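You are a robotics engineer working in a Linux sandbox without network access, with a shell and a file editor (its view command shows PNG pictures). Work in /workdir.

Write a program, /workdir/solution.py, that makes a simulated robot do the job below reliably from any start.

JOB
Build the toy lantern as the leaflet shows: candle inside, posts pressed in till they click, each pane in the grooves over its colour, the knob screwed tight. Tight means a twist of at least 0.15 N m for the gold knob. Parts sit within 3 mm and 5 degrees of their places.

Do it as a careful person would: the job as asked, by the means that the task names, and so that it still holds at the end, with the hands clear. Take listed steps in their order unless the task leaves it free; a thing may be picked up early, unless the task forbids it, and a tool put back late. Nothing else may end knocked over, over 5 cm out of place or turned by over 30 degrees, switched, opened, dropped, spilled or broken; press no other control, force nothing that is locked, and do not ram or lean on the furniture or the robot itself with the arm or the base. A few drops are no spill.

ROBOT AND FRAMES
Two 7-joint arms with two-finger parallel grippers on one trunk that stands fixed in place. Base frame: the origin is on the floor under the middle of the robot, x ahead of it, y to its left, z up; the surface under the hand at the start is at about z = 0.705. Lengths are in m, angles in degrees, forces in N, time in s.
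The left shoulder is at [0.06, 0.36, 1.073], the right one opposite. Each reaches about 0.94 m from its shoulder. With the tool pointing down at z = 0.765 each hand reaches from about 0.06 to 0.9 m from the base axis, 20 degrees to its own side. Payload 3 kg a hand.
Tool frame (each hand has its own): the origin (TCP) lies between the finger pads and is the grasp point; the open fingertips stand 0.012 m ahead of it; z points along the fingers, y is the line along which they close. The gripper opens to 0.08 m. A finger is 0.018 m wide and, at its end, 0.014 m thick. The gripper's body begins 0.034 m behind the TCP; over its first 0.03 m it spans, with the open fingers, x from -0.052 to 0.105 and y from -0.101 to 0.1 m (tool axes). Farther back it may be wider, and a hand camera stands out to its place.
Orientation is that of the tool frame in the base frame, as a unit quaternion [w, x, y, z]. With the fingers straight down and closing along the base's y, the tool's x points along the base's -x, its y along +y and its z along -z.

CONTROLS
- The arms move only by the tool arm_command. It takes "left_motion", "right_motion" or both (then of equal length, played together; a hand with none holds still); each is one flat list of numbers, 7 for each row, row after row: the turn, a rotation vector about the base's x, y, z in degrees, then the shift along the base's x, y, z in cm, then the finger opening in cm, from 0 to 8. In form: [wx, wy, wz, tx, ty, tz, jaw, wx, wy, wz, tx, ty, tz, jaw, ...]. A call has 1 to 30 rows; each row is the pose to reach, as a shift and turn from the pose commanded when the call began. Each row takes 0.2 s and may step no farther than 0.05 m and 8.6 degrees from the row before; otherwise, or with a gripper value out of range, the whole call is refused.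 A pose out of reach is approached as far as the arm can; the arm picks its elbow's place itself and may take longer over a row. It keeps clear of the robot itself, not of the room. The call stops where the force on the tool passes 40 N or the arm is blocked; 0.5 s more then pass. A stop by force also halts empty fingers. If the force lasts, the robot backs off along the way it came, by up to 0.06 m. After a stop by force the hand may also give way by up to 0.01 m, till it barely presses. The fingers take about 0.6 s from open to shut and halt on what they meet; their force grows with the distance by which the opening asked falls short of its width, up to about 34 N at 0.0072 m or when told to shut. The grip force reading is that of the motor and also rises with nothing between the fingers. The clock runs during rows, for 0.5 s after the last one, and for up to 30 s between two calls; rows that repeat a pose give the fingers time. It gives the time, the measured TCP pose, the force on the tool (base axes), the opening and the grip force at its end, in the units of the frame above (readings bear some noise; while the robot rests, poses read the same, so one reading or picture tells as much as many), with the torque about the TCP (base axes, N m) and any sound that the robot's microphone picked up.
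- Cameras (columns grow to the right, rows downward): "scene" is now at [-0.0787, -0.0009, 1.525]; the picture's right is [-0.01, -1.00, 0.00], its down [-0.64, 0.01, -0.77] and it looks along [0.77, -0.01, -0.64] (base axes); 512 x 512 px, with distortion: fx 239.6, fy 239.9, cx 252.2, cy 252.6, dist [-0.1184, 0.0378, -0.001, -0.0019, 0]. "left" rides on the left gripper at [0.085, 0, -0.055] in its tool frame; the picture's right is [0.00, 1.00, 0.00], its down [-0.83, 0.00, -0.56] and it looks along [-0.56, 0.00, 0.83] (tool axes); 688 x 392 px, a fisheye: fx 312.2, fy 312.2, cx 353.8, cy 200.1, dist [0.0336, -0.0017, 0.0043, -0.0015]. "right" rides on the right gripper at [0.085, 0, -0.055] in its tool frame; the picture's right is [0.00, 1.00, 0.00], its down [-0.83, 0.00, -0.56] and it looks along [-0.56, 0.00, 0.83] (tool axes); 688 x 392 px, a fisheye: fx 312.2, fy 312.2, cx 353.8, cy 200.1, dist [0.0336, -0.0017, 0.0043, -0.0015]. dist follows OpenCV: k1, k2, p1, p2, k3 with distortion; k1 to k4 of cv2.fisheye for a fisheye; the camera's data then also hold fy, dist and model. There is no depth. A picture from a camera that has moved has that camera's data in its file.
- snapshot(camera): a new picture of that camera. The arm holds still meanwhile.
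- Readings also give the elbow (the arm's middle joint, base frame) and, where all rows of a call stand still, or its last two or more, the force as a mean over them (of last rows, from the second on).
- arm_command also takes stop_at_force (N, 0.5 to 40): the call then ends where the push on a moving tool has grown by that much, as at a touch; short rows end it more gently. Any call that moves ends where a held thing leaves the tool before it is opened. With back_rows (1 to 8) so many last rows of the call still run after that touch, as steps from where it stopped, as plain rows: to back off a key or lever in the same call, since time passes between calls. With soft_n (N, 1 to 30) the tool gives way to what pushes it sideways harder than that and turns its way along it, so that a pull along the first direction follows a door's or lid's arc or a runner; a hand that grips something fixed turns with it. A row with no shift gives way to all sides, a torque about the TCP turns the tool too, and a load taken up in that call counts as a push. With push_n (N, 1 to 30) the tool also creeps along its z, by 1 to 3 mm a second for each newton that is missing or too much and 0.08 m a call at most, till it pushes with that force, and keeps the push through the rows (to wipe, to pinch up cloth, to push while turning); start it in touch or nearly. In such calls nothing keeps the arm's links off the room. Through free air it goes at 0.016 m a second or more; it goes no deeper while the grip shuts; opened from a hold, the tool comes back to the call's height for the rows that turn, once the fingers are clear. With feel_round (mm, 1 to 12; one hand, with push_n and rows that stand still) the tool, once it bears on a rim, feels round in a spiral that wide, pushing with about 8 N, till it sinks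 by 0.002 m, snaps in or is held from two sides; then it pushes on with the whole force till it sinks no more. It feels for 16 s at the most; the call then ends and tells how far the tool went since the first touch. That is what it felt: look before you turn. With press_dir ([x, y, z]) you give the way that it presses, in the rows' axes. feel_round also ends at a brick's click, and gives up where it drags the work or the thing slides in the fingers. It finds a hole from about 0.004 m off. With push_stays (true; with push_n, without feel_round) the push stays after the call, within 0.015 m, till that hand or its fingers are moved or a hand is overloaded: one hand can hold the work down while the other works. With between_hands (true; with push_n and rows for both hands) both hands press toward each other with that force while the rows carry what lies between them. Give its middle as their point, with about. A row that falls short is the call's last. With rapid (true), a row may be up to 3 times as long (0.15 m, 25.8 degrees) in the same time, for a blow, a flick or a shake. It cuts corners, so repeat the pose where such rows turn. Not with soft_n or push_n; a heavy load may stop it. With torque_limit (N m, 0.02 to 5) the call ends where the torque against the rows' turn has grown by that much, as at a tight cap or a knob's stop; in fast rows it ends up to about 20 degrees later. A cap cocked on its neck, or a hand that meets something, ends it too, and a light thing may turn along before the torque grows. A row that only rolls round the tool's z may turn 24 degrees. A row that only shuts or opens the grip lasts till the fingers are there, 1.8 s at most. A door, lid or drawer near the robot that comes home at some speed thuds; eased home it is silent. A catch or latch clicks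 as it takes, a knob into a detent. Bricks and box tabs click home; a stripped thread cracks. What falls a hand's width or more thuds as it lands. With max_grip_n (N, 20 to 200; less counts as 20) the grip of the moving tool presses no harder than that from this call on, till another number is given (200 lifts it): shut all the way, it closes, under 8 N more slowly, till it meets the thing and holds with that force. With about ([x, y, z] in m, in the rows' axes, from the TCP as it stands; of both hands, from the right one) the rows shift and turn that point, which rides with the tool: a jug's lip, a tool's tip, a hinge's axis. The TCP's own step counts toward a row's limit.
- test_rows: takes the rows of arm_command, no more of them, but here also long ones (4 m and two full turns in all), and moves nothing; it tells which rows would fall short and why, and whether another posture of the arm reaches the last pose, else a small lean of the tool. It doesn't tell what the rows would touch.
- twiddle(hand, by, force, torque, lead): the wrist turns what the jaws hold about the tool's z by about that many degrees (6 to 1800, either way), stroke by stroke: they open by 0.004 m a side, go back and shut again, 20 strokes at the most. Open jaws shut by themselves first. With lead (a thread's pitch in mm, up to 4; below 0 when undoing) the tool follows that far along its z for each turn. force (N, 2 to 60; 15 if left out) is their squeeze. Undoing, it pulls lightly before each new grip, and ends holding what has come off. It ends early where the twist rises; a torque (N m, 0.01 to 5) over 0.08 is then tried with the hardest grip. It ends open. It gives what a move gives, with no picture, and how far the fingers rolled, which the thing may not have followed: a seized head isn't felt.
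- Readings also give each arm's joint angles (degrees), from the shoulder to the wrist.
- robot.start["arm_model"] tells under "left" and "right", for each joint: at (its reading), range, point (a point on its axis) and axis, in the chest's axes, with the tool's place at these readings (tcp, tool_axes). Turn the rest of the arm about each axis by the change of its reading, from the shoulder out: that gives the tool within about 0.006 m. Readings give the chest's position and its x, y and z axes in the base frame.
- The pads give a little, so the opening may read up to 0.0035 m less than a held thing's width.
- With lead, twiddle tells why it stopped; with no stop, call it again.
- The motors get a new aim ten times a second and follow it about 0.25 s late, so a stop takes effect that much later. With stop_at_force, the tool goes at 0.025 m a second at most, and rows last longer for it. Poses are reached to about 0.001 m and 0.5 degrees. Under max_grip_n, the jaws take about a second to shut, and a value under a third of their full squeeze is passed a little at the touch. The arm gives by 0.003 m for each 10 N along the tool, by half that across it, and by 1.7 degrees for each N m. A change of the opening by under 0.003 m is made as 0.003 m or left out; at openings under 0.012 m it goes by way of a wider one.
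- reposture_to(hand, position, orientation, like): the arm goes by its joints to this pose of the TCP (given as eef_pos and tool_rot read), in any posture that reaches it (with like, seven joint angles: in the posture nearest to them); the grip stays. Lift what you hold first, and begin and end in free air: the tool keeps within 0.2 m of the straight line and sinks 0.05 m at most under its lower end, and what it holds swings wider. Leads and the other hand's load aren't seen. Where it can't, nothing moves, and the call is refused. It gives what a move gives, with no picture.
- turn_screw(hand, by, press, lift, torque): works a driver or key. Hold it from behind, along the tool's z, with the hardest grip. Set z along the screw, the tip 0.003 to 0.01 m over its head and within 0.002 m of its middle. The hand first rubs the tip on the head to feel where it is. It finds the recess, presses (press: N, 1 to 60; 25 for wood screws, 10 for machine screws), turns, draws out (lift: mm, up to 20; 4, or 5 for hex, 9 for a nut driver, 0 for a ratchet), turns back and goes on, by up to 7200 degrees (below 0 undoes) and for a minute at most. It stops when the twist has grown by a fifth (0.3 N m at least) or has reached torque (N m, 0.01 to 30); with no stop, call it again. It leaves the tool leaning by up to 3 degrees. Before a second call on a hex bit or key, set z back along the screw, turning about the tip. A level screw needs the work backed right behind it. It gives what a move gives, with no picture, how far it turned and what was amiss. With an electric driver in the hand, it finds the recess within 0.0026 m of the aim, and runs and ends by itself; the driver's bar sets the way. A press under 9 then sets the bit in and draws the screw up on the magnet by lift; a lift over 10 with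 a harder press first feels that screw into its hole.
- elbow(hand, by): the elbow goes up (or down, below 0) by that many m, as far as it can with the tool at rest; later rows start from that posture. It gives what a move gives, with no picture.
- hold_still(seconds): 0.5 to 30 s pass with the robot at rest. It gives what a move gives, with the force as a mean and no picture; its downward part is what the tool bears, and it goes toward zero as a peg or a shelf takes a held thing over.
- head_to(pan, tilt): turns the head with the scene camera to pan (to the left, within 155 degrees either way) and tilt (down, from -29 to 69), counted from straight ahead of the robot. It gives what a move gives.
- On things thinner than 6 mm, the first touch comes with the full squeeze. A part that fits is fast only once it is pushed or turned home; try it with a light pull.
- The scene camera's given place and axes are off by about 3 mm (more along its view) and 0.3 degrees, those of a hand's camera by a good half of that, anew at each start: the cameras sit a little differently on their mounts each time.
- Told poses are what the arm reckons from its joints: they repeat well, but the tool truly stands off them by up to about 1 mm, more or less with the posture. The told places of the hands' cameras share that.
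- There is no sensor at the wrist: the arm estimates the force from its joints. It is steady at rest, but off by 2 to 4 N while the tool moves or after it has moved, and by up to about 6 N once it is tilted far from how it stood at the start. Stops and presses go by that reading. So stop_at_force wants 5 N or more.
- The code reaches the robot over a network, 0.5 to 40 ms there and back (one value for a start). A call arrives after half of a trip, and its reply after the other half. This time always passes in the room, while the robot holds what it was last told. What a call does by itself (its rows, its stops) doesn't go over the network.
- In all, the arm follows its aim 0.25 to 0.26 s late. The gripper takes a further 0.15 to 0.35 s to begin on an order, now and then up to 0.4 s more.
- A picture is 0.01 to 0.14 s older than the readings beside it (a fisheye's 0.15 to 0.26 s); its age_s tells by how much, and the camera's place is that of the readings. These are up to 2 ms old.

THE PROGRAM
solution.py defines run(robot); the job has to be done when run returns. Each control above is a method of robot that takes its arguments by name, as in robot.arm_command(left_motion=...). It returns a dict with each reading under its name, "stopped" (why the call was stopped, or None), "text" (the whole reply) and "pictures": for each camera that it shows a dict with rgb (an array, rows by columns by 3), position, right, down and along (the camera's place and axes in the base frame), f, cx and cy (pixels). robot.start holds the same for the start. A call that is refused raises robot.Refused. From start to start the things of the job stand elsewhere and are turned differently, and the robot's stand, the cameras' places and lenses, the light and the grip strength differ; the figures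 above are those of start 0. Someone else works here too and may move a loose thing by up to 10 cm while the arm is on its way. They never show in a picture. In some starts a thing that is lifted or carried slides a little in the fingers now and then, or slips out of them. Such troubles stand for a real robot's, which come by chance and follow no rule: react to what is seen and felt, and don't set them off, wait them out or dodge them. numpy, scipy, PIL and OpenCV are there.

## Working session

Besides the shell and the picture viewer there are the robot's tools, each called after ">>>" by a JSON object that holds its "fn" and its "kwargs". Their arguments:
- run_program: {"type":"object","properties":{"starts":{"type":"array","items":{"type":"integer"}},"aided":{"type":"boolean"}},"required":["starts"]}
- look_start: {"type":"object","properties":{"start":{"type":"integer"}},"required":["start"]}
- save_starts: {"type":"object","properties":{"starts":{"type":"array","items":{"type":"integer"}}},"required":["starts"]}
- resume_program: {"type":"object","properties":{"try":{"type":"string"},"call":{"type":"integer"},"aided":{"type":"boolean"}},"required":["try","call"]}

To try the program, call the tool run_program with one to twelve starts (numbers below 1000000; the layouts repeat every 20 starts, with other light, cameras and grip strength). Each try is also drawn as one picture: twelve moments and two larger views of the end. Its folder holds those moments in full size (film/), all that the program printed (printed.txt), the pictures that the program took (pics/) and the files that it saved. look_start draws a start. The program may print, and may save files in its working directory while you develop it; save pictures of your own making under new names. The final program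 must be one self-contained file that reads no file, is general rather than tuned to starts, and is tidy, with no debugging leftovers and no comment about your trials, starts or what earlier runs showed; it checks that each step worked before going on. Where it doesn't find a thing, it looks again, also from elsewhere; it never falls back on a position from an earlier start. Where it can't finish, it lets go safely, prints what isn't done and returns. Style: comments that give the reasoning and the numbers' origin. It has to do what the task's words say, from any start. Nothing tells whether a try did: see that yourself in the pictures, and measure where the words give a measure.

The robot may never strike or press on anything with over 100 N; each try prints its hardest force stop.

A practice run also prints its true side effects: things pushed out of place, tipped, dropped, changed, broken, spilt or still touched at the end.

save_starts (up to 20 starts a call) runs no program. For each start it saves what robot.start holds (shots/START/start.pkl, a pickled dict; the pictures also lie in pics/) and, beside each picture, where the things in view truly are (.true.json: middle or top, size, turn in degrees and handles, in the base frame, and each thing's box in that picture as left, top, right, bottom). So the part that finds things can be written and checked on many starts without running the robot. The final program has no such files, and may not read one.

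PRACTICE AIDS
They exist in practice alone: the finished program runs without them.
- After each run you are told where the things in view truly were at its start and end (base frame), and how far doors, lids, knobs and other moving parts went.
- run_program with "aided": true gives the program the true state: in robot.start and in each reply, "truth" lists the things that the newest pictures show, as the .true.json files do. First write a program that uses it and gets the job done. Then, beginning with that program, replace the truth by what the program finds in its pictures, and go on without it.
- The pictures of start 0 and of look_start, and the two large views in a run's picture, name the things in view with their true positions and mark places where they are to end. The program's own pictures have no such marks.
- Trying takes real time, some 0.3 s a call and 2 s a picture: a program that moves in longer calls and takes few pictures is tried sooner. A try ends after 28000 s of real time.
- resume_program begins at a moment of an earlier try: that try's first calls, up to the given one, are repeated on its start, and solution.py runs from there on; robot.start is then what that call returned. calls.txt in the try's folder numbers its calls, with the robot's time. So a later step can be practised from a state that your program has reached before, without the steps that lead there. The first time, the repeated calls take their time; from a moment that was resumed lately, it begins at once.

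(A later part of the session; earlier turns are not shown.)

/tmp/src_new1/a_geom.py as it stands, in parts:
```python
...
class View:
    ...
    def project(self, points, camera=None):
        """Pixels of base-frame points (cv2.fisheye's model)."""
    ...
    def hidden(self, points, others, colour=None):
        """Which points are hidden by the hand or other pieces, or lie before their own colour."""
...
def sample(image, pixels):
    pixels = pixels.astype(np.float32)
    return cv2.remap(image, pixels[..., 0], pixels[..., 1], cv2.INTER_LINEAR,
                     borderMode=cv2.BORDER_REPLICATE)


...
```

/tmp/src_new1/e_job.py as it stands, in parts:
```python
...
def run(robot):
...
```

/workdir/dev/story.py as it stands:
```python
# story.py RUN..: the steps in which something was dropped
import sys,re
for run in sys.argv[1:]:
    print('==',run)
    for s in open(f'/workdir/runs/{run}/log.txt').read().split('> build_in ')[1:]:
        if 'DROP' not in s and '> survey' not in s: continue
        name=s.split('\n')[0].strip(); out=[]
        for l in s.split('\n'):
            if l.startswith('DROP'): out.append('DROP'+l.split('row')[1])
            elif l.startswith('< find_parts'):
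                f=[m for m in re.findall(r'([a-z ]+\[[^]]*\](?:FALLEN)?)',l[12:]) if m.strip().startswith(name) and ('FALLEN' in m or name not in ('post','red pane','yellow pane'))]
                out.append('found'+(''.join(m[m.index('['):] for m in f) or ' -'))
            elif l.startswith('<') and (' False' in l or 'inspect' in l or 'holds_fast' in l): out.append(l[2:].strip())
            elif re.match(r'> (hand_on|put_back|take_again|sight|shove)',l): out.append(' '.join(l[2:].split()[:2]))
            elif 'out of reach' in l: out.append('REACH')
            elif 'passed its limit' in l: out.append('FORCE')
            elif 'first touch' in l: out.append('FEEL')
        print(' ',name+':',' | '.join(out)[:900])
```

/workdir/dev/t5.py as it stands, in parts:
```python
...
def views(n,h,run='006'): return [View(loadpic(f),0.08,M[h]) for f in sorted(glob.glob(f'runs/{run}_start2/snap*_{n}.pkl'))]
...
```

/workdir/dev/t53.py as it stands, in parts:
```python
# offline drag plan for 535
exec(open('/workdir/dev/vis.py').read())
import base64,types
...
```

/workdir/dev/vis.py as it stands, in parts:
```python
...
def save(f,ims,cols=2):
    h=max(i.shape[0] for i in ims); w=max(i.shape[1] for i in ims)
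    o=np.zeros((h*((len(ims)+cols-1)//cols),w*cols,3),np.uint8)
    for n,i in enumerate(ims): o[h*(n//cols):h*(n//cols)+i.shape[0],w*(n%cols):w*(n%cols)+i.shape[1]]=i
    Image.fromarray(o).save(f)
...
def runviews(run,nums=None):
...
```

>>> {"fn": "run_program", "kwargs": {"starts": [540,541,542,543,544,545,546,547,548,549], "aided": true}}

```text
start 540: the program ran to its end; ended at 1247 s after 730 calls; force stops 0; side effects: none; picture: runs/052_start540/film.png
truly, at the start (base frame, m): lantern base middle [0.659, 0.052, 0.72], turned 100.0 degrees; toy candle middle [0.543, 0.009, 0.729], turned -113.0 degrees; red picture pane middle [0.682, -0.16, 0.759], turned -90.0 degrees; yellow picture pane middle [0.622, -0.16, 0.759], turned -90.0 degrees; yellow picture pane middle [0.502, -0.16, 0.759], turned -90.0 degrees; red picture pane middle [0.562, -0.16, 0.759], turned -90.0 degrees; square lantern roof middle [0.534, -0.302, 0.758], turned -90.0 degrees; green lantern bead middle [0.579, 0.422, 0.718], turned 60.0 degrees; round lantern roof middle [0.655, -0.268, 0.724], turned 95.0 degrees; lantern post middle [0.65, 0.389, 0.774], turned -94.0 degrees; lantern post middle [0.646, 0.329, 0.774], turned -94.0 degrees; lantern post middle [0.642, 0.27, 0.774], turned -94.0 degrees; lantern post middle [0.638, 0.21, 0.774], turned -94.0 degrees; gold knob middle [0.508, 0.363, 0.721], turned 74.0 degrees; tray of lantern posts middle [0.584, 0.304, 0.715], turned -94.0 degrees; tray of lantern panes middle [0.59, -0.24, 0.716], turned -90.0 degrees
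truly, at the end (base frame, m): lantern base middle [0.66, 0.052, 0.72], turned 100.0 degrees; toy candle middle [0.66, 0.052, 0.753], turned -118.0 degrees; red picture pane middle [0.702, 0.058, 0.778], turned -80.0 degrees; yellow picture pane middle [0.619, -0.159, 0.759], turned -90.0 degrees; yellow picture pane middle [0.503, -0.16, 0.759], turned -90.0 degrees; red picture pane middle [0.599, -0.233, 0.723], turned -141.0 degrees; square lantern roof middle [0.534, -0.302, 0.758], turned -90.0 degrees; green lantern bead middle [0.579, 0.422, 0.718], turned 60.0 degrees; round lantern roof middle [0.657, -0.269, 0.724], turned 96.0 degrees; lantern post middle [0.611, 0.086, 0.777], turned 9.0 degrees; lantern post middle [0.625, 0.003, 0.777], turned 10.0 degrees; lantern post middle [0.694, 0.1, 0.777], turned -81.0 degrees; lantern post middle [0.708, 0.017, 0.777], turned -80.0 degrees; gold knob middle [0.508, 0.363, 0.721], turned 74.0 degrees; tray of lantern posts middle [0.584, 0.304, 0.715], turned -94.0 degrees; tray of lantern panes middle [0.591, -0.24, 0.716], turned -90.0 degrees
truly, parts that move: left birch drawer slides from 0 (shut) to 304 (open) mm: 0 at the start, 0 to 0 on the way, 0 at the end
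The post slipped out of the fingers.
The post is not seen in its place: looking for it.
The post slipped out of the fingers.
The post is not seen in its place: looking for it.
The red pane slipped out of the fingers.
The red pane is not seen in its place: looking for it.
Looking for the red pane again.
Looking for the red pane again.
There is no room to grip the red pane: it is drawn clear.
Looking for the red pane again.
Looking for the red pane again.
Looking for the red pane again.
Looking for the red pane again.
Looking for the red pane again.
Looking for the red pane again.
Looking for the red pane again.
Looking for the red pane again.
Looking for the red pane again.
Looking for the red pane again.
Not finished: no red pane could be found and picked up. Not built in: red pane, yellow pane, yellow pane, square roof, bead, round roof, knob.

start 541: the program ran to its end; ended at 1196 s after 663 calls; force stops 0; side effects: none; picture: runs/052_start541/film.png
truly, at the start (base frame, m): lantern base middle [0.699, -0.13, 0.72], turned -23.0 degrees; toy candle middle [0.508, -0.056, 0.729], turned 108.0 degrees; red picture pane middle [0.732, -0.36, 0.759], turned -90.0 degrees; yellow picture pane middle [0.672, -0.36, 0.759], turned -90.0 degrees; yellow picture pane middle [0.552, -0.36, 0.759], turned -90.0 degrees; red picture pane middle [0.612, -0.36, 0.759], turned -90.0 degrees; square lantern roof middle [0.584, -0.502, 0.758], turned -90.0 degrees; green lantern bead middle [0.535, -0.122, 0.713], turned -80.0 degrees; round lantern roof middle [0.715, -0.469, 0.724], turned -134.0 degrees; lantern post middle [0.705, 0.23, 0.774], turned -90.0 degrees; lantern post middle [0.705, 0.17, 0.774], turned -90.0 degrees; lantern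 post middle [0.705, 0.11, 0.774], turned -90.0 degrees; lantern post middle [0.705, 0.05, 0.774], turned -90.0 degrees; gold knob middle [0.614, 0.065, 0.721], turned -3.0 degrees; tray of lantern posts middle [0.645, 0.14, 0.715], turned -90.0 degrees; lantern leaflet middle [0.963, 0.028, 0.838], turned -80.0 degrees
truly, at the end (base frame, m): lantern base middle [0.698, -0.131, 0.72], turned -23.0 degrees; toy candle middle [0.699, -0.131, 0.753], turned 98.0 degrees; red picture pane middle [0.732, -0.36, 0.759], turned -90.0 degrees; yellow picture pane middle [0.672, -0.36, 0.759], turned -90.0 degrees; yellow picture pane middle [0.552, -0.36, 0.759], turned -90.0 degrees; red picture pane middle [0.612, -0.36, 0.759], turned -90.0 degrees; square lantern roof middle [0.584, -0.502, 0.758], turned -90.0 degrees; green lantern bead middle [0.535, -0.122, 0.713], turned -80.0 degrees; round lantern roof middle [0.715, -0.469, 0.724], turned -134.0 degrees; lantern post middle [0.753, -0.108, 0.777], turned -113.0 degrees; lantern post middle [0.721, -0.186, 0.777], turned -113.0 degrees; lantern post middle [0.64, 0.069, 0.719], turned -15.0 degrees; lantern post middle [0.643, -0.153, 0.777], turned -113.0 degrees; gold knob middle [0.614, 0.065, 0.721], turned -3.0 degrees; tray of lantern panes middle [0.64, -0.44, 0.716], turned -90.0 degrees
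truly, parts that move: left birch drawer slides from 0 (shut) to 304 (open) mm: 0 at the start, 0 to 0 on the way, 0 at the end; top grey drawer slides from 0 (shut) to 296 (open) mm: 0 at the start, 0 to 0 on the way, 0 at the end
Looking for the candle again.
The post slipped out of the fingers.
The post is not seen in its place: looking for it.
There is no room to grip the post: it is drawn clear.
Looking for the post again.
There is no room to grip the post: it is drawn clear.
Looking for the post again.
Looking for the post again.
Looking for the post again.
Looking for the post again.
Looking for the post again.
Looking for the post again.
Looking for the post again.
Looking for the post again.
Looking for the post again.
Looking for the post again.
Looking for the post again.
Not finished: no post could be found and picked up. Not built in: post, red pane, red pane, yellow pane, yellow pane, square roof, bead, round roof, knob.

start 542: the program ran to its end; ended at 1142 s after 744 calls; force stops 0; side effects: none; picture: runs/052_start542/film.png
truly, at the start (base frame, m): lantern base middle [0.573, -0.07, 0.72], turned 92.0 degrees; toy candle middle [0.449, -0.178, 0.729], turned 127.0 degrees; red picture pane middle [0.634, -0.308, 0.759], turned -91.0 degrees; yellow picture pane middle [0.574, -0.306, 0.759], turned -91.0 degrees; yellow picture pane middle [0.454, -0.304, 0.759], turned -91.0 degrees; red picture pane middle [0.514, -0.305, 0.759], turned -91.0 degrees; square lantern roof middle [0.484, -0.447, 0.758], turned -91.0 degrees; green lantern bead middle [0.379, 0.085, 0.713], turned -78.0 degrees; round lantern roof middle [0.623, -0.474, 0.724], turned 40.0 degrees; lantern post middle [0.61, 0.262, 0.774],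 turned -86.0 degrees; lantern post middle [0.613, 0.202, 0.774], turned -86.0 degrees; lantern post middle [0.617, 0.142, 0.774], turned -86.0 degrees; lantern post middle [0.621, 0.082, 0.774], turned -86.0 degrees; gold knob middle [0.539, 0.251, 0.721], turned -130.0 degrees; tray of lantern panes middle [0.541, -0.386, 0.716], turned -91.0 degrees; lantern leaflet middle [0.883, 0.089, 0.838], turned -80.0 degrees
truly, at the end (base frame, m): lantern base middle [0.574, -0.075, 0.72], turned 88.0 degrees; yellow picture pane middle [0.573, -0.117, 0.778], turned -2.0 degrees; red picture pane middle [0.533, -0.072, 0.778], turned -92.0 degrees; square lantern roof middle [0.574, -0.074, 0.878], turned -92.0 degrees; round lantern roof middle [0.574, -0.074, 0.901], turned 39.0 degrees; lantern post middle [0.615, -0.118, 0.777], turned -2.0 degrees; lantern post middle [0.534, -0.031, 0.777], turned -3.0 degrees; lantern post middle [0.531, -0.115, 0.777], turned -92.0 degrees; gold knob middle [0.574, -0.074, 0.926], turned -85.0 degrees; tray of lantern panes middle [0.543, -0.386, 0.716], turned -91.0 degrees; tray of lantern posts middle [0.555, 0.168, 0.715], turned -86.0 degrees; blue cylinder block middle [0.758, -0.393, 0.724], turned -73.0 degrees; green hexagon block middle [0.758, -0.499, 0.724], turned -39.0 degrees; yellow triangle block middle [0.785, -0.443, 0.724], turned -56.0 degrees; blue stacking ring middle [0.735, -0.27, 0.714], turned -90.0 degrees; middle birch drawer middle [0.531, -0.478, 0.591], slid to 0.0 (shut 0.0, open 0.304)
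truly, parts that move: left birch drawer slides from 0 (shut) to 304 (open) mm: 0 at the start, 0 to 0 on the way, 0 at the end; top grey drawer slides from 0 (shut) to 296 (open) mm: 0 at the start, 0 to 0 on the way, 0 at the end; middle birch drawer slides from 0 (shut) to 304 (open) mm: 0 at the start, 0 to 0 on the way, 0 at the end
The red pane slipped out of the fingers.
The red pane is not seen in its place: looking for it.
The yellow pane slipped out of the fingers.
The yellow pane is not seen in its place: looking for it.
Looking for the yellow pane again.
Looking for the yellow pane again.
There is no room to grip the yellow pane: it is drawn clear.
Looking for the yellow pane again.
The knob slipped out of the fingers.
The knob is not seen in its place: looking for it.
The lantern is built and its knob is tight.

start 543: the program ran to its end; ended at 1147 s after 670 calls; force stops 0; side effects: none; picture: runs/052_start543/film.png
truly, at the start (base frame, m): lantern base middle [0.503, 0.067, 0.72], turned -175.0 degrees; toy candle middle [0.489, 0.554, 0.729], turned 132.0 degrees; red picture pane middle [0.532, -0.16, 0.759], turned -90.0 degrees; yellow picture pane middle [0.472, -0.16, 0.759], turned -90.0 degrees; yellow picture pane middle [0.352, -0.16, 0.759], turned -90.0 degrees; red picture pane middle [0.412, -0.16, 0.759], turned -90.0 degrees; square lantern roof middle [0.384, -0.302, 0.758], turned -90.0 degrees; green lantern bead middle [0.318, 0.538, 0.713], turned 21.0 degrees; round lantern roof middle [0.52, -0.295, 0.724], turned -90.0 degrees; lantern post middle [0.505, 0.43, 0.774], turned -90.0 degrees; lantern post middle [0.505, 0.37, 0.774], turned -90.0 degrees; lantern post middle [0.505, 0.31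, 0.774], turned -90.0 degrees; lantern post middle [0.505, 0.25, 0.774], turned -90.0 degrees; gold knob middle [0.286, 0.226, 0.716], turned 52.0 degrees; red cube block middle [0.68, -0.19, 0.721], turned -90.0 degrees; blue cylinder block middle [0.658, -0.243, 0.724], turned -73.0 degrees
truly, at the end (base frame, m): lantern base middle [0.504, 0.068, 0.72], turned -175.0 degrees; toy candle middle [0.504, 0.068, 0.753], turned 137.0 degrees; red picture pane middle [0.532, -0.16, 0.759], turned -90.0 degrees; yellow picture pane middle [0.472, -0.16, 0.759], turned -90.0 degrees; yellow picture pane middle [0.352, -0.16, 0.759], turned -90.0 degrees; red picture pane middle [0.412, -0.16, 0.759], turned -90.0 degrees; square lantern roof middle [0.384, -0.302, 0.758], turned -90.0 degrees; green lantern bead middle [0.318, 0.538, 0.713], turned 21.0 degrees; round lantern roof middle [0.52, -0.295, 0.724], turned -90.0 degrees; lantern post middle [0.465, 0.023, 0.777], turned 5.0 degrees; lantern post middle [0.549, 0.03, 0.777], turned 5.0 degrees; lantern post middle [0.542, 0.114, 0.777], turned 5.0 degrees; lantern post middle [0.544, 0.419, 0.719], turned 170.0 degrees; gold knob middle [0.286, 0.226, 0.716], turned 52.0 degrees; tray of lantern posts middle [0.445, 0.341, 0.715], turned -90.0 degrees; glockenspiel mallet middle [0.562, -0.52, 0.713], turned -90.0 degrees
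truly, parts that move: shape sorter lid turns from 0 (shut) to 115 (open) degrees: -0 at the start, -0 to -0 on the way, -0 at the end; left birch drawer slides from 0 (shut) to 304 (open) mm: 0 at the start, 0 to 0 on the way, 0 at the end; top grey drawer slides from 0 (shut) to 296 (open) mm: 0 at the start, 0 to 0 on the way, 0 at the end
The post slipped out of the fingers.
The post is not seen in its place: looking for it.
There is no room to grip the post: it is drawn clear.
Looking for the post again.
There is no room to grip the post: it is drawn clear.
Looking for the post again.
There is no room to grip the post: it is drawn clear.
Looking for the post again.
There is no room to grip the post: it is drawn clear.
Looking for the post again.
There is no room to grip the post: it is drawn clear.
Looking for the post again.
There is no room to grip the post: it is drawn clear.
Looking for the post again.
There is no room to grip the post: it is drawn clear.
Looking for the post again.
There is no room to grip the post: it is drawn clear.
Looking for the post again.
There is no room to grip the post: it is drawn clear.
Looking for the post again.
There is no room to grip the post: it is drawn clear.
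Looking for the post again.
There is no room to grip the post: it is drawn clear.
Looking for the post again.
Not finished: no post could be found and picked up. Not built in: post, red pane, red pane, yellow pane, yellow pane, square roof, bead, round roof, knob.

start 544: the program ran to its end; ended at 431 s after 297 calls; force stops 0; side effects: lantern post1 is still touched; picture: runs/052_start544/film.png
truly, at the start (base frame, m): lantern base middle [0.661, -0.03, 0.72], turned 102.0 degrees; toy candle middle [0.582, 0.346, 0.734], turned -83.0 degrees; red picture pane middle [0.682, -0.26, 0.759], turned -90.0 degrees; yellow picture pane middle [0.622, -0.26, 0.759], turned -90.0 degrees; yellow picture pane middle [0.502, -0.26, 0.759], turned -90.0 degrees; red picture pane middle [0.562, -0.26, 0.759], turned -90.0 degrees; square lantern roof middle [0.534, -0.402, 0.758], turned -90.0 degrees; green lantern bead middle [0.507, 0.451, 0.713], turned 124.0 degrees; round lantern roof middle [0.676, -0.373, 0.724], turned -42.0 degrees; lantern post middle [0.665, 0.315, 0.774], turned -88.0 degrees; lantern post middle [0.667, 0.255, 0.774], turned -88.0 degrees; lantern post middle [0.669, 0.195, 0.774], turned -88.0 degrees; lantern post middle [0.671, 0.135, 0.774], turned -88.0 degrees; gold knob middle [0.462, 0.0, 0.716], turned 81.0 degrees; tray of lantern posts middle [0.608, 0.223, 0.715], turned -88.0 degrees; tray of lantern panes middle [0.59, -0.34, 0.716], turned -90.0 degrees
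truly, at the end (base frame, m): lantern base middle [0.662, -0.032, 0.72], turned 102.0 degrees; toy candle middle [0.662, -0.032, 0.753], turned -70.0 degrees; red picture pane middle [0.682, -0.26, 0.759], turned -90.0 degrees; yellow picture pane middle [0.622, -0.26, 0.759], turned -90.0 degrees; yellow picture pane middle [0.502, -0.26, 0.759], turned -90.0 degrees; red picture pane middle [0.562, -0.26, 0.759], turned -90.0 degrees; square lantern roof middle [0.534, -0.402, 0.758], turned -90.0 degrees; green lantern bead middle [0.507, 0.451, 0.713], turned 124.0 degrees; round lantern roof middle [0.676, -0.373, 0.724], turned -42.0 degrees; lantern post middle [0.452, -0.421, 0.995], turned 0.0 degrees; lantern post middle [0.612, 0.001, 0.777], turned 12.0 degrees; lantern post middle [0.612, 0.194, 0.728], turned 69.0 degrees; lantern post middle [0.629, -0.081, 0.777], turned -78.0 degrees; gold knob middle [0.462, 0.0, 0.716], turned 81.0 degrees; tray of lantern panes middle [0.59, -0.34, 0.716], turned -90.0 degrees; middle birch drawer middle [0.581, -0.428, 0.591], slid to 0.0 (shut 0.0, open 0.304)
truly, parts that move: top grey drawer slides from 0 (shut) to 296 (open) mm: 0 at the start, 0 to 0 on the way, 0 at the end; left birch drawer slides from 0 (shut) to 304 (open) mm: 0 at the start, 0 to 0 on the way, 0 at the end; middle birch drawer slides from 0 (shut) to 304 (open) mm: 0 at the start, 0 to 0 on the way, 0 at the end
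The post slipped out of the fingers.
The post is not seen in its place: looking for it.
The post slipped out of the fingers.
The post is not seen in its place: looking for it.
The post is put back.
Not finished: the right arm can't get to where it is needed. Not built in: post, post, red pane, red pane, yellow pane, yellow pane, square roof, bead, round roof, knob.
The post is put back.

start 545: the program ran to its end; ended at 1610 s after 1072 calls; force stops 0; side effects: lantern knob is still touched; picture: runs/052_start545/film.png
truly, at the start (base frame, m): lantern base middle [0.568, -0.129, 0.72], turned -128.0 degrees; toy candle middle [0.39, 0.248, 0.729], turned -144.0 degrees; red picture pane middle [0.632, -0.31, 0.759], turned -90.0 degrees; yellow picture pane middle [0.572, -0.31, 0.759], turned -90.0 degrees; yellow picture pane middle [0.452, -0.31, 0.759], turned -90.0 degrees; red picture pane middle [0.512, -0.31, 0.759], turned -90.0 degrees; square lantern roof middle [0.484, -0.452, 0.758], turned -90.0 degrees; green lantern bead middle [0.434, -0.062, 0.713], turned 51.0 degrees; round lantern roof middle [0.605, -0.415, 0.724], turned 98.0 degrees; lantern post middle [0.614, 0.261, 0.774], turned -91.0 degrees; lantern post middle [0.613, 0.201, 0.774], turned -91.0 degrees; lantern post middle [0.612, 0.141, 0.774], turned -91.0 degrees; lantern post middle [0.61, 0.081, 0.774], turned -91.0 degrees; gold knob middle [0.386, 0.133, 0.716], turned -147.0 degrees; tray of lantern panes middle [0.54, -0.39, 0.716], turned -90.0 degrees; tray of lantern posts middle [0.552, 0.172, 0.715], turned -91.0 degrees
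truly, at the end (base frame, m): lantern base middle [0.568, -0.131, 0.72], turned -126.0 degrees; red picture pane middle [0.534, -0.107, 0.778], turned -126.0 degrees; yellow picture pane middle [0.544, -0.165, 0.778], turned 144.0 degrees; yellow picture pane middle [0.593, -0.097, 0.778], turned 144.0 degrees; square lantern roof middle [0.567, -0.131, 0.878], turned -36.0 degrees; green lantern bead middle [0.567, -0.131, 0.879], turned 75.0 degrees; round lantern roof middle [0.567, -0.131, 0.901], turned 90.0 degrees; lantern post middle [0.577, -0.19, 0.777], turned -36.0 degrees; lantern post middle [0.627, -0.122, 0.777], turned -36.0 degrees; lantern post middle [0.559, -0.073, 0.777], turned -37.0 degrees; lantern post middle [0.509, -0.141, 0.777], turned -126.0 degrees; gold knob middle [0.106, 0.012, 0.151], turned 116.0 degrees; tray of lantern panes middle [0.54, -0.39, 0.716], turned -90.0 degrees; tray of lantern posts middle [0.552, 0.172, 0.715], turned -91.0 degrees; blue cylinder block middle [0.758, -0.393, 0.724], turned -73.0 degrees; green hexagon block middle [0.758, -0.499, 0.724], turned -39.0 degrees
truly, parts that move: left birch drawer slides from 0 (shut) to 304 (open) mm: 0 at the start, 0 to 0 on the way, 0 at the end; top grey drawer slides from 0 (shut) to 296 (open) mm: 0 at the start, 0 to 0 on the way, 0 at the end; middle birch drawer slides from 0 (shut) to 304 (open) mm: 0 at the start, 0 to 0 on the way, 0 at the end
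The red pane slipped out of the fingers.
The red pane is not seen in its place: looking for it.
The yellow pane slipped out of the fingers.
The yellow pane is not seen in its place: looking for it.
Looking for the round roof again.
The knob slipped out of the fingers.
The knob is not seen in its place: looking for it.
There is no room to grip the knob: it is drawn clear.
Looking for the knob again.
There is no room to grip the knob: it is drawn clear.
Looking for the knob again.
The knob slipped out of the fingers.
The knob is not seen in its place: looking for it.
Looking for the knob again.
Looking for the knob again.
Looking for the knob again.
Looking for the knob again.
Looking for the knob again.
Looking for the knob again.
Looking for the knob again.
Looking for the knob again.
Looking for the knob again.
Looking for the knob again.
Looking for the knob again.
Looking for the knob again.
Not finished: no knob could be found and picked up. Not built in: knob.

start 546: the program ran to its end; ended at 1364 s after 805 calls; force stops 0; side effects: none; picture: runs/052_start546/film.png
truly, at the start (base frame, m): lantern base middle [0.638, 0.015, 0.72], turned 67.0 degrees; toy candle middle [0.482, 0.009, 0.729], turned -101.0 degrees; red picture pane middle [0.682, -0.16, 0.759], turned -90.0 degrees; yellow picture pane middle [0.622, -0.16, 0.759], turned -90.0 degrees; yellow picture pane middle [0.502, -0.16, 0.759], turned -90.0 degrees; red picture pane middle [0.562, -0.16, 0.759], turned -90.0 degrees; square lantern roof middle [0.534, -0.302, 0.758], turned -90.0 degrees; green lantern bead middle [0.475, 0.549, 0.713], turned 64.0 degrees; round lantern roof middle [0.67, -0.295, 0.724], turned -90.0 degrees; lantern post middle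 [0.658, 0.421, 0.774], turned -92.0 degrees; lantern post middle [0.656, 0.361, 0.774], turned -92.0 degrees; lantern post middle [0.654, 0.301, 0.774], turned -92.0 degrees; lantern post middle [0.652, 0.241, 0.774], turned -92.0 degrees; gold knob middle [0.596, 0.398, 0.721], turned -124.0 degrees; tray of lantern panes middle [0.59, -0.24, 0.716], turned -90.0 degrees; tray of lantern posts middle [0.595, 0.333, 0.715], turned -92.0 degrees
truly, at the end (base frame, m): lantern base middle [0.638, 0.015, 0.72], turned 67.0 degrees; toy candle middle [0.638, 0.014, 0.753], turned -94.0 degrees; red picture pane middle [0.677, -0.001, 0.778], turned -113.0 degrees; yellow picture pane middle [0.655, 0.053, 0.778], turned 157.0 degrees; yellow picture pane middle [0.68, -0.316, 0.728], turned -160.0 degrees; red picture pane middle [0.6, 0.032, 0.778], turned -113.0 degrees; square lantern roof middle [0.562, -0.312, 0.758], turned -87.0 degrees; green lantern bead middle [0.475, 0.549, 0.713], turned 64.0 degrees; round lantern roof middle [0.711, -0.299, 0.724], turned -86.0 degrees; lantern post middle [0.66, -0.04, 0.777], turned -23.0 degrees; lantern post middle [0.693, 0.037, 0.777], turned -23.0 degrees; lantern post middle [0.616, 0.07, 0.777], turned -23.0 degrees; lantern post middle [0.583, -0.007, 0.777], turned -113.0 degrees; gold knob middle [0.596, 0.398, 0.721], turned -124.0 degrees; tray of lantern posts middle [0.594, 0.333, 0.715], turned -92.0 degrees; tray of lantern panes middle [0.615, -0.247, 0.716], turned -87.0 degrees
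truly, parts that move: left birch drawer slides from 0 (shut) to 304 (open) mm: 0 at the start, 0 to 0 on the way, 0 at the end; top grey drawer slides from 0 (shut) to 296 (open) mm: 0 at the start, 0 to 0 on the way, 0 at the end; middle birch drawer slides from 0 (shut) to 304 (open) mm: 0 at the start, 0 to 0 on the way, 0 at the end
The red pane slipped out of the fingers.
The red pane is not seen in its place: looking for it.
The yellow pane slipped out of the fingers.
The yellow pane is not seen in its place: looking for it.
The yellow pane slipped out of the fingers.
The yellow pane is not seen in its place: looking for it.
There is no room to grip the yellow pane: it is drawn clear.
Looking for the yellow pane again.
The yellow pane slipped out of the fingers.
The yellow pane is not seen in its place: looking for it.
Looking for the yellow pane again.
There is no room to grip the yellow pane: it is drawn clear.
Looking for the yellow pane again.
Looking for the yellow pane again.
Looking for the yellow pane again.
Looking for the yellow pane again.
Looking for the yellow pane again.
Looking for the yellow pane again.
Looking for the yellow pane again.
Looking for the yellow pane again.
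Looking for the yellow pane again.
Looking for the yellow pane again.
Looking for the yellow pane again.
Not finished: no yellow pane could be found and picked up. Not built in: yellow pane, square roof, bead, round roof, knob.

start 547: the program ran to its end; ended at 1408 s after 837 calls; force stops 0; side effects: none; picture: runs/052_start547/film.png
truly, at the start (base frame, m): lantern base middle [0.524, -0.076, 0.72], turned -127.0 degrees; toy candle middle [0.438, 0.221, 0.734], turned 108.0 degrees; red picture pane middle [0.582, -0.31, 0.759], turned -90.0 degrees; yellow picture pane middle [0.522, -0.31, 0.759], turned -90.0 degrees; yellow picture pane middle [0.402, -0.31, 0.759], turned -90.0 degrees; red picture pane middle [0.462, -0.31, 0.759], turned -90.0 degrees; square lantern roof middle [0.434, -0.452, 0.758], turned -90.0 degrees; green lantern bead middle [0.389, 0.152, 0.718], turned 95.0 degrees; round lantern roof middle [0.355, -0.2, 0.719], turned -165.0 degrees; lantern post middle [0.555, 0.28, 0.774], turned -90.0 degrees; lantern post middle [0.555, 0.22, 0.774], turned -90.0 degrees; lantern post middle [0.555, 0.16, 0.774], turned -90.0 degrees; lantern post middle [0.555, 0.1, 0.774], turned -90.0 degrees; gold knob middle [0.371, -0.012, 0.716], turned -50.0 degrees; lantern leaflet middle [0.787, 0.079, 0.838], turned -79.0 degrees; tray of lantern panes middle [0.49, -0.39, 0.716], turned -90.0 degrees
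truly, at the end (base frame, m): lantern base middle [0.523, -0.073, 0.72], turned -127.0 degrees; toy candle middle [0.524, -0.073, 0.753], turned 100.0 degrees; red picture pane middle [0.582, -0.31, 0.759], turned -90.0 degrees; yellow picture pane middle [0.522, -0.31, 0.759], turned -90.0 degrees; yellow picture pane middle [0.402, -0.31, 0.759], turned -90.0 degrees; red picture pane middle [0.462, -0.31, 0.759], turned -90.0 degrees; square lantern roof middle [0.434, -0.452, 0.758], turned -90.0 degrees; green lantern bead middle [0.389, 0.152, 0.718], turned 95.0 degrees; round lantern roof middle [0.355, -0.2, 0.719], turned -165.0 degrees; lantern post middle [0.448, 0.061, 0.719], turned -91.0 degrees; lantern post middle [0.532, -0.131, 0.777], turned -37.0 degrees; lantern post middle [0.582, -0.064, 0.777], turned -38.0 degrees; lantern post middle [0.515, -0.014, 0.777], turned -127.0 degrees; gold knob middle [0.371, -0.012, 0.716], turned -50.0 degrees; tray of lantern panes middle [0.49, -0.39, 0.716], turned -90.0 degrees; blue cylinder block middle [0.708, -0.393, 0.724], turned -73.0 degrees
truly, parts that move: shape sorter lid turns from 0 (shut) to 115 (open) degrees: -0 at the start, -0 to -0 on the way, -0 at the end; left birch drawer slides from 0 (shut) to 304 (open) mm: 0 at the start, 0 to 0 on the way, 0 at the end; top grey drawer slides from 0 (shut) to 296 (open) mm: 0 at the start, 0 to 0 on the way, 0 at the end
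Looking for the candle again.
The post slipped out of the fingers.
The post is not seen in its place: looking for it.
The post slipped out of the fingers.
The post is not seen in its place: looking for it.
The post slipped out of the fingers.
The post is not seen in its place: looking for it.
There is no room to grip the post: it is drawn clear.
Looking for the post again.
There is no room to grip the post: it is drawn clear.
Looking for the post again.
There is no room to grip the post: it is drawn clear.
Looking for the post again.
There is no room to grip the post: it is drawn clear.
Looking for the post again.
There is no room to grip the post: it is drawn clear.
Looking for the post again.
There is no room to grip the post: it is drawn clear.
Looking for the post again.
There is no room to grip the post: it is drawn clear.
Looking for the post again.
There is no room to grip the post: it is drawn clear.
Looking for the post again.
Looking for the post again.
There is no room to grip the post: it is drawn clear.
Looking for the post again.
There is no room to grip the post: it is drawn clear.
Looking for the post again.
There is no room to grip the post: it is drawn clear.
Looking for the post again.
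Not finished: no post could be found and picked up. Not built in: post, red pane, red pane, yellow pane, yellow pane, square roof, bead, round roof, knob.

start 548: the program ran to its end; ended at 1151 s after 683 calls; force stops 1, the hardest at 40 N; side effects: none; picture: runs/052_start548/film.png
truly, at the start (base frame, m): lantern base middle [0.603, -0.046, 0.72], turned 29.0 degrees; toy candle middle [0.513, 0.317, 0.734], turned 29.0 degrees; red picture pane middle [0.632, -0.26, 0.759], turned -90.0 degrees; yellow picture pane middle [0.572, -0.26, 0.759], turned -90.0 degrees; yellow picture pane middle [0.452, -0.26, 0.759], turned -90.0 degrees; red picture pane middle [0.512, -0.26, 0.759], turned -90.0 degrees; square lantern roof middle [0.484, -0.402, 0.758], turned -90.0 degrees; green lantern bead middle [0.451, -0.047, 0.713], turned -166.0 degrees; round lantern roof middle [0.62, -0.395, 0.724], turned -90.0 degrees; lantern post middle [0.605, 0.33, 0.774], turned -90.0 degrees; lantern post middle [0.605, 0.27, 0.774], turned -90.0 degrees; lantern post middle [0.605, 0.21, 0.774], turned -90.0 degrees; lantern post middle [0.605, 0.15, 0.774], turned -90.0 degrees; gold knob middle [0.55, 0.42, 0.716], turned 53.0 degrees; tray of lantern posts middle [0.545, 0.24, 0.715], turned -90.0 degrees; tray of lantern panes middle [0.54, -0.34, 0.716], turned -90.0 degrees
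truly, at the end (base frame, m): lantern base middle [0.602, -0.045, 0.72], turned 29.0 degrees; toy candle middle [0.602, -0.044, 0.753], turned 28.0 degrees; red picture pane middle [0.632, -0.26, 0.759], turned -90.0 degrees; yellow picture pane middle [0.572, -0.26, 0.759], turned -90.0 degrees; yellow picture pane middle [0.452, -0.26, 0.759], turned -90.0 degrees; red picture pane middle [0.512, -0.26, 0.759], turned -90.0 degrees; square lantern roof middle [0.484, -0.402, 0.758], turned -90.0 degrees; green lantern bead middle [0.451, -0.047, 0.713], turned -166.0 degrees; round lantern roof middle [0.62, -0.395, 0.724], turned -90.0 degrees; lantern post middle [0.586, -0.102, 0.777], turned -60.0 degrees; lantern post middle [0.659, -0.061, 0.777], turned -61.0 degrees; lantern post middle [0.641, 0.247, 0.719], turned -177.0 degrees; lantern post middle [0.618, 0.013, 0.777], turned -151.0 degrees; gold knob middle [0.55, 0.42, 0.716], turned 53.0 degrees; tray of lantern panes middle [0.54, -0.34, 0.716], turned -90.0 degrees; tray of lantern posts middle [0.545, 0.24, 0.715], turned -90.0 degrees
truly, parts that move: left birch drawer slides from 0 (shut) to 304 (open) mm: 0 at the start, 0 to 0 on the way, 0 at the end; top grey drawer slides from 0 (shut) to 296 (open) mm: 0 at the start, 0 to 0 on the way, 0 at the end; shape sorter lid turns from 0 (shut) to 115 (open) degrees: -0 at the start, -0 to -0 on the way, -0 at the end
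The post slipped out of the fingers.
The post is not seen in its place: looking for it.
There is no room to grip the post: it is drawn clear.
Looking for the post again.
There is no room to grip the post: it is drawn clear.
Looking for the post again.
There is no room to grip the post: it is drawn clear.
Looking for the post again.
There is no room to grip the post: it is drawn clear.
Looking for the post again.
There is no room to grip the post: it is drawn clear.
Looking for the post again.
There is no room to grip the post: it is drawn clear.
Looking for the post again.
There is no room to grip the post: it is drawn clear.
Looking for the post again.
There is no room to grip the post: it is drawn clear.
Looking for the post again.
There is no room to grip the post: it is drawn clear.
Looking for the post again.
There is no room to grip the post: it is drawn clear.
Looking for the post again.
There is no room to grip the post: it is drawn clear.
Looking for the post again.
There is no room to grip the post: it is drawn clear.
Looking for the post again.
Not finished: no post could be found and picked up. Not built in: post, red pane, red pane, yellow pane, yellow pane, square roof, bead, round roof, knob.

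start 549: the program ran to its end; ended at 988 s after 576 calls; force stops 0; side effects: none; picture: runs/052_start549/film.png
truly, at the start (base frame, m): lantern base middle [0.49, 0.024, 0.72], turned 158.0 degrees; toy candle middle [0.366, 0.077, 0.729], turned -43.0 degrees; red picture pane middle [0.581, -0.201, 0.759], turned -91.0 degrees; yellow picture pane middle [0.521, -0.2, 0.759], turned -91.0 degrees; yellow picture pane middle [0.401, -0.198, 0.759], turned -91.0 degrees; red picture pane middle [0.461, -0.199, 0.759], turned -91.0 degrees; square lantern roof middle [0.432, -0.341, 0.758], turned -91.0 degrees; green lantern bead middle [0.344, 0.188, 0.713], turned -86.0 degrees; round lantern roof middle [0.552, -0.388, 0.724], turned 0.0 degrees; lantern post middle [0.555, 0.38, 0.774], turned -90.0 degrees; lantern post middle [0.555, 0.32, 0.774], turned -90.0 degrees; lantern post middle [0.555, 0.26, 0.774], turned -90.0 degrees; lantern post middle [0.555, 0.2, 0.774], turned -90.0 degrees; gold knob middle [0.4, 0.261, 0.721], turned 132.0 degrees; tray of lantern posts middle [0.495, 0.29, 0.715], turned -90.0 degrees; blue stacking ring middle [0.685, -0.17, 0.714], turned -90.0 degrees
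truly, at the end (base frame, m): lantern base middle [0.491, 0.026, 0.72], turned 158.0 degrees; toy candle middle [0.492, 0.026, 0.753], turned -35.0 degrees; red picture pane middle [0.581, -0.201, 0.759], turned -91.0 degrees; yellow picture pane middle [0.521, -0.2, 0.759], turned -91.0 degrees; yellow picture pane middle [0.401, -0.198, 0.759], turned -91.0 degrees; red picture pane middle [0.461, -0.199, 0.759], turned -91.0 degrees; square lantern roof middle [0.432, -0.341, 0.758], turned -91.0 degrees; green lantern bead middle [0.344, 0.188, 0.713], turned -86.0 degrees; round lantern roof middle [0.552, -0.388, 0.724], turned 0.0 degrees; lantern post middle [0.437, 0.003, 0.777], turned -22.0 degrees; lantern post middle [0.515, -0.029, 0.777], turned -23.0 degrees; lantern post middle [0.546, 0.049, 0.777], turned -23.0 degrees; lantern post middle [0.546, 0.258, 0.735], turned 13.0 degrees; gold knob middle [0.4, 0.261, 0.721], turned 132.0 degrees; tray of lantern posts middle [0.495, 0.29, 0.715], turned -90.0 degrees; tray of lantern panes middle [0.489, -0.28, 0.716], turned -91.0 degrees
truly, parts that move: left birch drawer slides from 0 (shut) to 304 (open) mm: 0 at the start, 0 to 0 on the way, 0 at the end; top grey drawer slides from 0 (shut) to 296 (open) mm: 0 at the start, 0 to 0 on the way, 0 at the end; shape sorter lid turns from 0 (shut) to 115 (open) degrees: -0 at the start, -0 to -0 on the way, -0 at the end
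The post slipped out of the fingers.
The post is not seen in its place: looking for it.
The post slipped out of the fingers.
The post is not seen in its place: looking for it.
Looking for the post again.
Looking for the post again.
Looking for the post again.
There is no room to grip the post: it is drawn clear.
Looking for the post again.
Looking for the post again.
Looking for the post again.
There is no room to grip the post: it is drawn clear.
Looking for the post again.
There is no room to grip the post: it is drawn clear.
Looking for the post again.
There is no room to grip the post: it is drawn clear.
Looking for the post again.
Not finished: no post could be found and picked up. Not built in: post, red pane, red pane, yellow pane, yellow pane, square roof, bead, round roof, knob.
```

```bash
cd /workdir; cat /tmp/r2b.txt /tmp/r2a.txt | cut -c1-220; head -14 /tmp/top.txt | tail -8 | cut -c1-100; python3 dev/story.py 052 | cut -c1-420
```

```text
044_start521 v48-56 built 3 34s MISSED lantern post [0.704, 0.159, 0.775] tilt 11
044_start524 v91-99 built 12 26s POOR knob [ 741. -292.  722.] err 4 tilt 0/121
044_start524 v101-109 built 12 54s POOR knob [ 742. -292.  717.] err 3 tilt 0/121
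046_start535 v100-108 built 8 119s MISSED yellow picture pane [0.458, -0.353, 0.725] tilt 90
039_start519 v82-89 built 12 57s MISSED gold knob [0.729, -0.066, 0.926] tilt 0
fallen found, false, missed [5 0 3]
027_start228 v91-99 built 7 28s MISSED yellow picture pane [0.567, -0.067, 0.778] tilt 0
028_start306 v70-78 built 7 26s MISSED yellow picture pane [0.618, -0.026, 0.778] tilt 0
028_start306 v78-86 built 8 24s FALSE red pane [ 558. -294.  707.] tilt 90 | MISSED red picture pane [0.692, 0.121, 0.707] tilt 90
028_start306 v86-94 built 8 35s FALSE red pane [ 556. -294.  707.] tilt 90 | MISSED red picture pane [0.692, 0.121, 0.707] tilt 90
031_start243 v89-96 built 4 31s FALSE red pane [ 395. -247.  771.] tilt 14 | MISSED red picture pane [0.412, -0.16, 0.759] tilt 2
031_start243 v99-106 built 4 55s MISSED green lantern bead [0.318, 0.538, 0.713] tilt 0 | MISSED gold knob [0.286, 0.226, 0.716] tilt 0
031_start243 v130-137 built 4 52s MISSED green lantern bead [0.318, 0.538, 0.713] tilt 0 | MISSED gold knob [0.286, 0.226, 0.716] tilt 0
031_start243 v137-145 built 4 41s POOR red pane [ 413. -142.  759.] err 18 tilt 0/2
031_start252 v72-79 built 4 37s POOR yellow pane [ 552. -260.  771.] err 12 tilt 1/2
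035_start407 v81-89 built 12 15s MISSED gold knob [0.457, 0.411, 1.022] tilt 15 | MISSED gold knob [0.458, 0.093, 1.022] tilt 15 | MISSED gold knob [0.658, 0.094, 1.023] tilt 15 | MISSED gold knob [0.658, 0.393, 1.023] t
035_start407 v89-97 built 12 16s MISSED gold knob [0.457, 0.095, 1.022] tilt 15 | MISSED gold knob [0.658, 0.093, 1.023] tilt 15 | MISSED gold knob [0.658, 0.393, 1.023] tilt 15 | MISSED gold knob [0.457, 0.394, 1.022] t
035_start407 v97-105 built 12 18s MISSED gold knob [0.458, 0.393, 1.022] tilt 15 | MISSED gold knob [0.418, -0.067, 1.023] tilt 15 | MISSED gold knob [0.617, -0.066, 1.022] tilt 15 | MISSED gold knob [0.618, 0.233, 1.022
fallen found, false, missed [57  3 23]
  PID USER      PR  NI    VIRT    RES    SHR S  %CPU  %MEM     TIME+ COMMAND
16024 agent     20   0  509872 204512  52868 R  42.5   5.0   0:12.71 python3.13
16036 agent     20   0  512428 207072  52872 R  42.5   5.1   0:19.43 python3.13
16012 agent     20   0  508824 203444  52840 R  37.8   5.0   0:10.84 python3.13
16032 agent     20   0  513460 208216  52976 R  37.8   5.1   0:17.62 python3.13
15983 agent     20   0  758684 370856  53056 R  33.1   9.1   3:00.29 python3.13
    1 root      10 -10   80328  25484  10076 S   0.0   0.6   4:12.78 process_a+
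    2 root      20   0       0      0      0 S   0.0   0.0   0:00.01 kthreadd
== 052Traceback (most recent call last):
  File "/workdir/dev/story.py", line 5, in <module>
    for s in open(f'/workdir/runs/{run}/log.txt').read().split('> build_in ')[1:]:
             ~~~~^^^^^^^^^^^^^^^^^^^^^^^^^^^^^^^^
FileNotFoundError: [Errno 2] No such file or directory: '/workdir/runs/052/log.txt'
```

```bash
cd /workdir && python3 dev/story.py $(cd runs; ls -d 052_*) | cut -c1-520; cat dev/story.py
```

```text
== 052_start540
  post: sight left | DROP 1 of 4 | found[621.7 284.7 732.0 0.2 -7.1 -82.4]FALLEN | sight left | inspect -0.2
  post: sight left | hand_on left | DROP 3 of 2 | inspect | found - | sight left | hand_on left | inspect -0.2
  red pane: sight right | DROP 2 of 4 | found - | found - | found - | sight left | found - | sight right | sight False | found - | found - | sight right | sight False | found - | sight right | sight False | found - | found - | sight right | sight False | found - | sight right | sight False | found - | found - | sight right | sight False | found -
== 052_start541
  candle: sight right | sight False | found - | sight right | inspect 0.9
  post: sight right | DROP 2 of 4 | found[676.1 99.2 718.5 0.0 -0.0 -13.9]FALLEN | sight right | inspect 0.0
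  post: sight left | found - | sight left | found - | sight left | sight False | found - | sight left | sight False | found - | sight left | sight False | found - | sight left | sight False | found - | sight left | sight False | found - | sight left | sight False | found - | sight left | sight False | found - | sight left | sight False | found - | sight left | sight False | found - | sight left | sight False | found -
== 052_start542
  red pane: sight right | DROP 3 of 4 | found - | sight right | inspect -0.5
  yellow pane: sight right | DROP 2 of 4 | found - | sight right | grip False | found - | sight right | grip False | found - | sight right | found - | sight right | hand_on right | inspect -0.2
  knob: sight left | DROP 7 of 6 | found - | sight left | FEEL | inspect 0.2
== 052_start543
  post: sight left | DROP 3 of 4 | found - | sight left | found - | sight left | found - | sight left | sight left | found - | sight left | found - | sight left | found - | sight left | found - | sight left | found - | sight left | found - | sight left | found - | sight left | found - | sight left | found -
== 052_start544
  post: sight left | DROP 3 of 4 | found[619.2 313.4 718.7 0.0 -0.0 -32.9]FALLEN | sight left | FEEL | inspect -0.4
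  post: sight left | DROP 1 of 4 | found[563.0 231.2 719.0 -0.0 0.0 147.0]FALLEN[656.7 177.0 735.7 -2.8 -8.6 -110.8]FALLEN | sight left | FEEL | inspect -0.3
== 052_start545
  red pane: sight right | DROP 3 of 4 | found - | sight right | inspect -0.1
  yellow pane: sight right | DROP 2 of 4 | found - | sight right | inspect -1.0
  round roof: sight right | sight False | found - | sight right | inspect 0.1
  knob: sight left | DROP 4 of 6 | found - | sight left | sight left | sight False | found - | sight left | found - | sight left | FEEL | inspect | found - | inspect | found - | found - | found - | found - | found - | found - | found - | found - | found - | found - | found - | found -
== 052_start546
  red pane: sight right | DROP 1 of 4 | found - | sight right | inspect -0.2
  yellow pane: sight right | DROP 3 of 4 | found - | sight right | inspect -0.2
  yellow pane: sight right | DROP 3 of 4 | found - | sight right | found - | sight right | sight right | hand_on right | found - | found - | sight right | found - | found - | found - | found - | found - | found - | found - | found - | found - | found - | found -
== 052_start547
  candle: sight left | sight False | found - | sight left | inspect 0.9
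  post: sight left | DROP 2 of 4 | found[532.8 286.2 719.0 -0.0 -0.0 -111.2]FALLEN | sight left | FEEL | inspect -0.5
  post: sight left | DROP 2 of 4 | found[529.6 279.6 728.3 -3.2 -5.1 -115.9]FALLEN | sight left | FEEL | inspect -0.4
  post: sight left | hand_on left | DROP 1 of 1 | inspect | found - | found - | sight left | sight False | found - | sight left | found - | sight left | found - | sight left | found - | sight left | found - | sight left | found - | sight left | found - | sight left | sight False | found - | sight left | found - | sight left | found - | sight left | found -
== 052_start548
  post: sight left | DROP 3 of 4 | found[648.8 245.0 718.5 0.0 0.0 2.2]FALLEN | sight left | inspect -0.5
  post: sight left | found - | sight left | found - | sight left | sight False | found - | sight left | found - | sight left | sight False | found - | sight left | found - | sight left | found - | sight left | sight False | found - | sight left | found - | sight left | sight False | found - | sight left | found - | sight left | found -
== 052_start549
  post: sight left | DROP 4 of 4 | found - | sight left | inspect -0.2
  post: sight left | DROP 2 of 4 | found - | sight right | sight False | found - | sight right | sight False | found - | sight right | sight False | found - | sight right | found - | sight right | sight False | found - | sight right | sight False | found - | sight right | found - | found - | sight right | found -
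# story.py RUN..: the steps in which something was dropped
import sys,re
for run in sys.argv[1:]:
    print('==',run)
    for s in open(f'/workdir/runs/{run}/log.txt').read().split('> build_in ')[1:]:
        if 'DROP' not in s and '> survey' not in s: continue
        name=s.split('\n')[0].strip(); out=[]
        for l in s.split('\n'):
            if l.startswith('DROP'): out.append('DROP'+l.split('row')[1])
            elif l.startswith('< find_parts'):
                f=[m for m in re.findall(r'([a-z ]+\[[^]]*\](?:FALLEN)?)',l[12:]) if m.strip().startswith(name) and ('FALLEN' in m or name not in ('post','red pane','yellow pane'))]
                out.append('found'+(''.join(m[m.index('['):] for m in f) or ' -'))
            elif l.startswith('<') and (' False' in l or 'inspect' in l or 'holds_fast' in l): out.append(l[2:].strip())
            elif re.match(r'> (hand_on|put_back|take_again|sight|shove)',l): out.append(' '.join(l[2:].split()[:2]))
            elif 'out of reach' in l: out.append('REACH')
            elif 'passed its limit' in l: out.append('FORCE')
            elif 'first touch' in l: out.append('FEEL')
        print(' ',name+':',' | '.join(out)[:900])
```

```bash
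cd /workdir && cat > dev/crop.py <<'EOF'
# crop.py out.png RUN:x,y,z[:lastview] ... -> best survey view near the end, cropped round that point
exec(open('/workdir/dev/vis.py').read())
ims=[]
for a in sys.argv[2:]:
    run,p,*l=a.split(':'); p=np.array(eval(p)); n=int(l[0]) if l else len(open(f'/workdir/runs/{run}/views.txt').readlines())
    V=[v for v in runviews(run,range(n-11,n+1)).values() if not v.hidden(p[None],())[0] and v.eye[2]>1.0] 
    v=min(V,key=lambda v:np.linalg.norm(v.project(p)-[344,130]))
    # rectified top view at the point's height: x up, y left
    s=np.linspace(.13,-.13,390); g=np.dstack(np.meshgrid(p[0]+s,p[1]+s,[p[2]],indexing='ij')).reshape(390,390,3)
    im=np.clip(sample(v.rgb,v.project(g))**.8*150,0,255).astype(np.uint8); cv2.putText(im,run[-12:],(4,14),0,.5,(255,255,255)); ims.append(im)
save(sys.argv[1],ims,4)
EOF
python3 dev/crop.py /tmp/a.png 052_start540:.599,-.233,.723 052_start541:.64,.069,.719 052_start543:.544,.419,.719 052_start544:.612,.194,.728 052_start546:.68,-.316,.728 052_start547:.448,.061,.719 052_start548:.641,.247,.719 052_start549:.546,.258,.735
```

```text
(no output)
```

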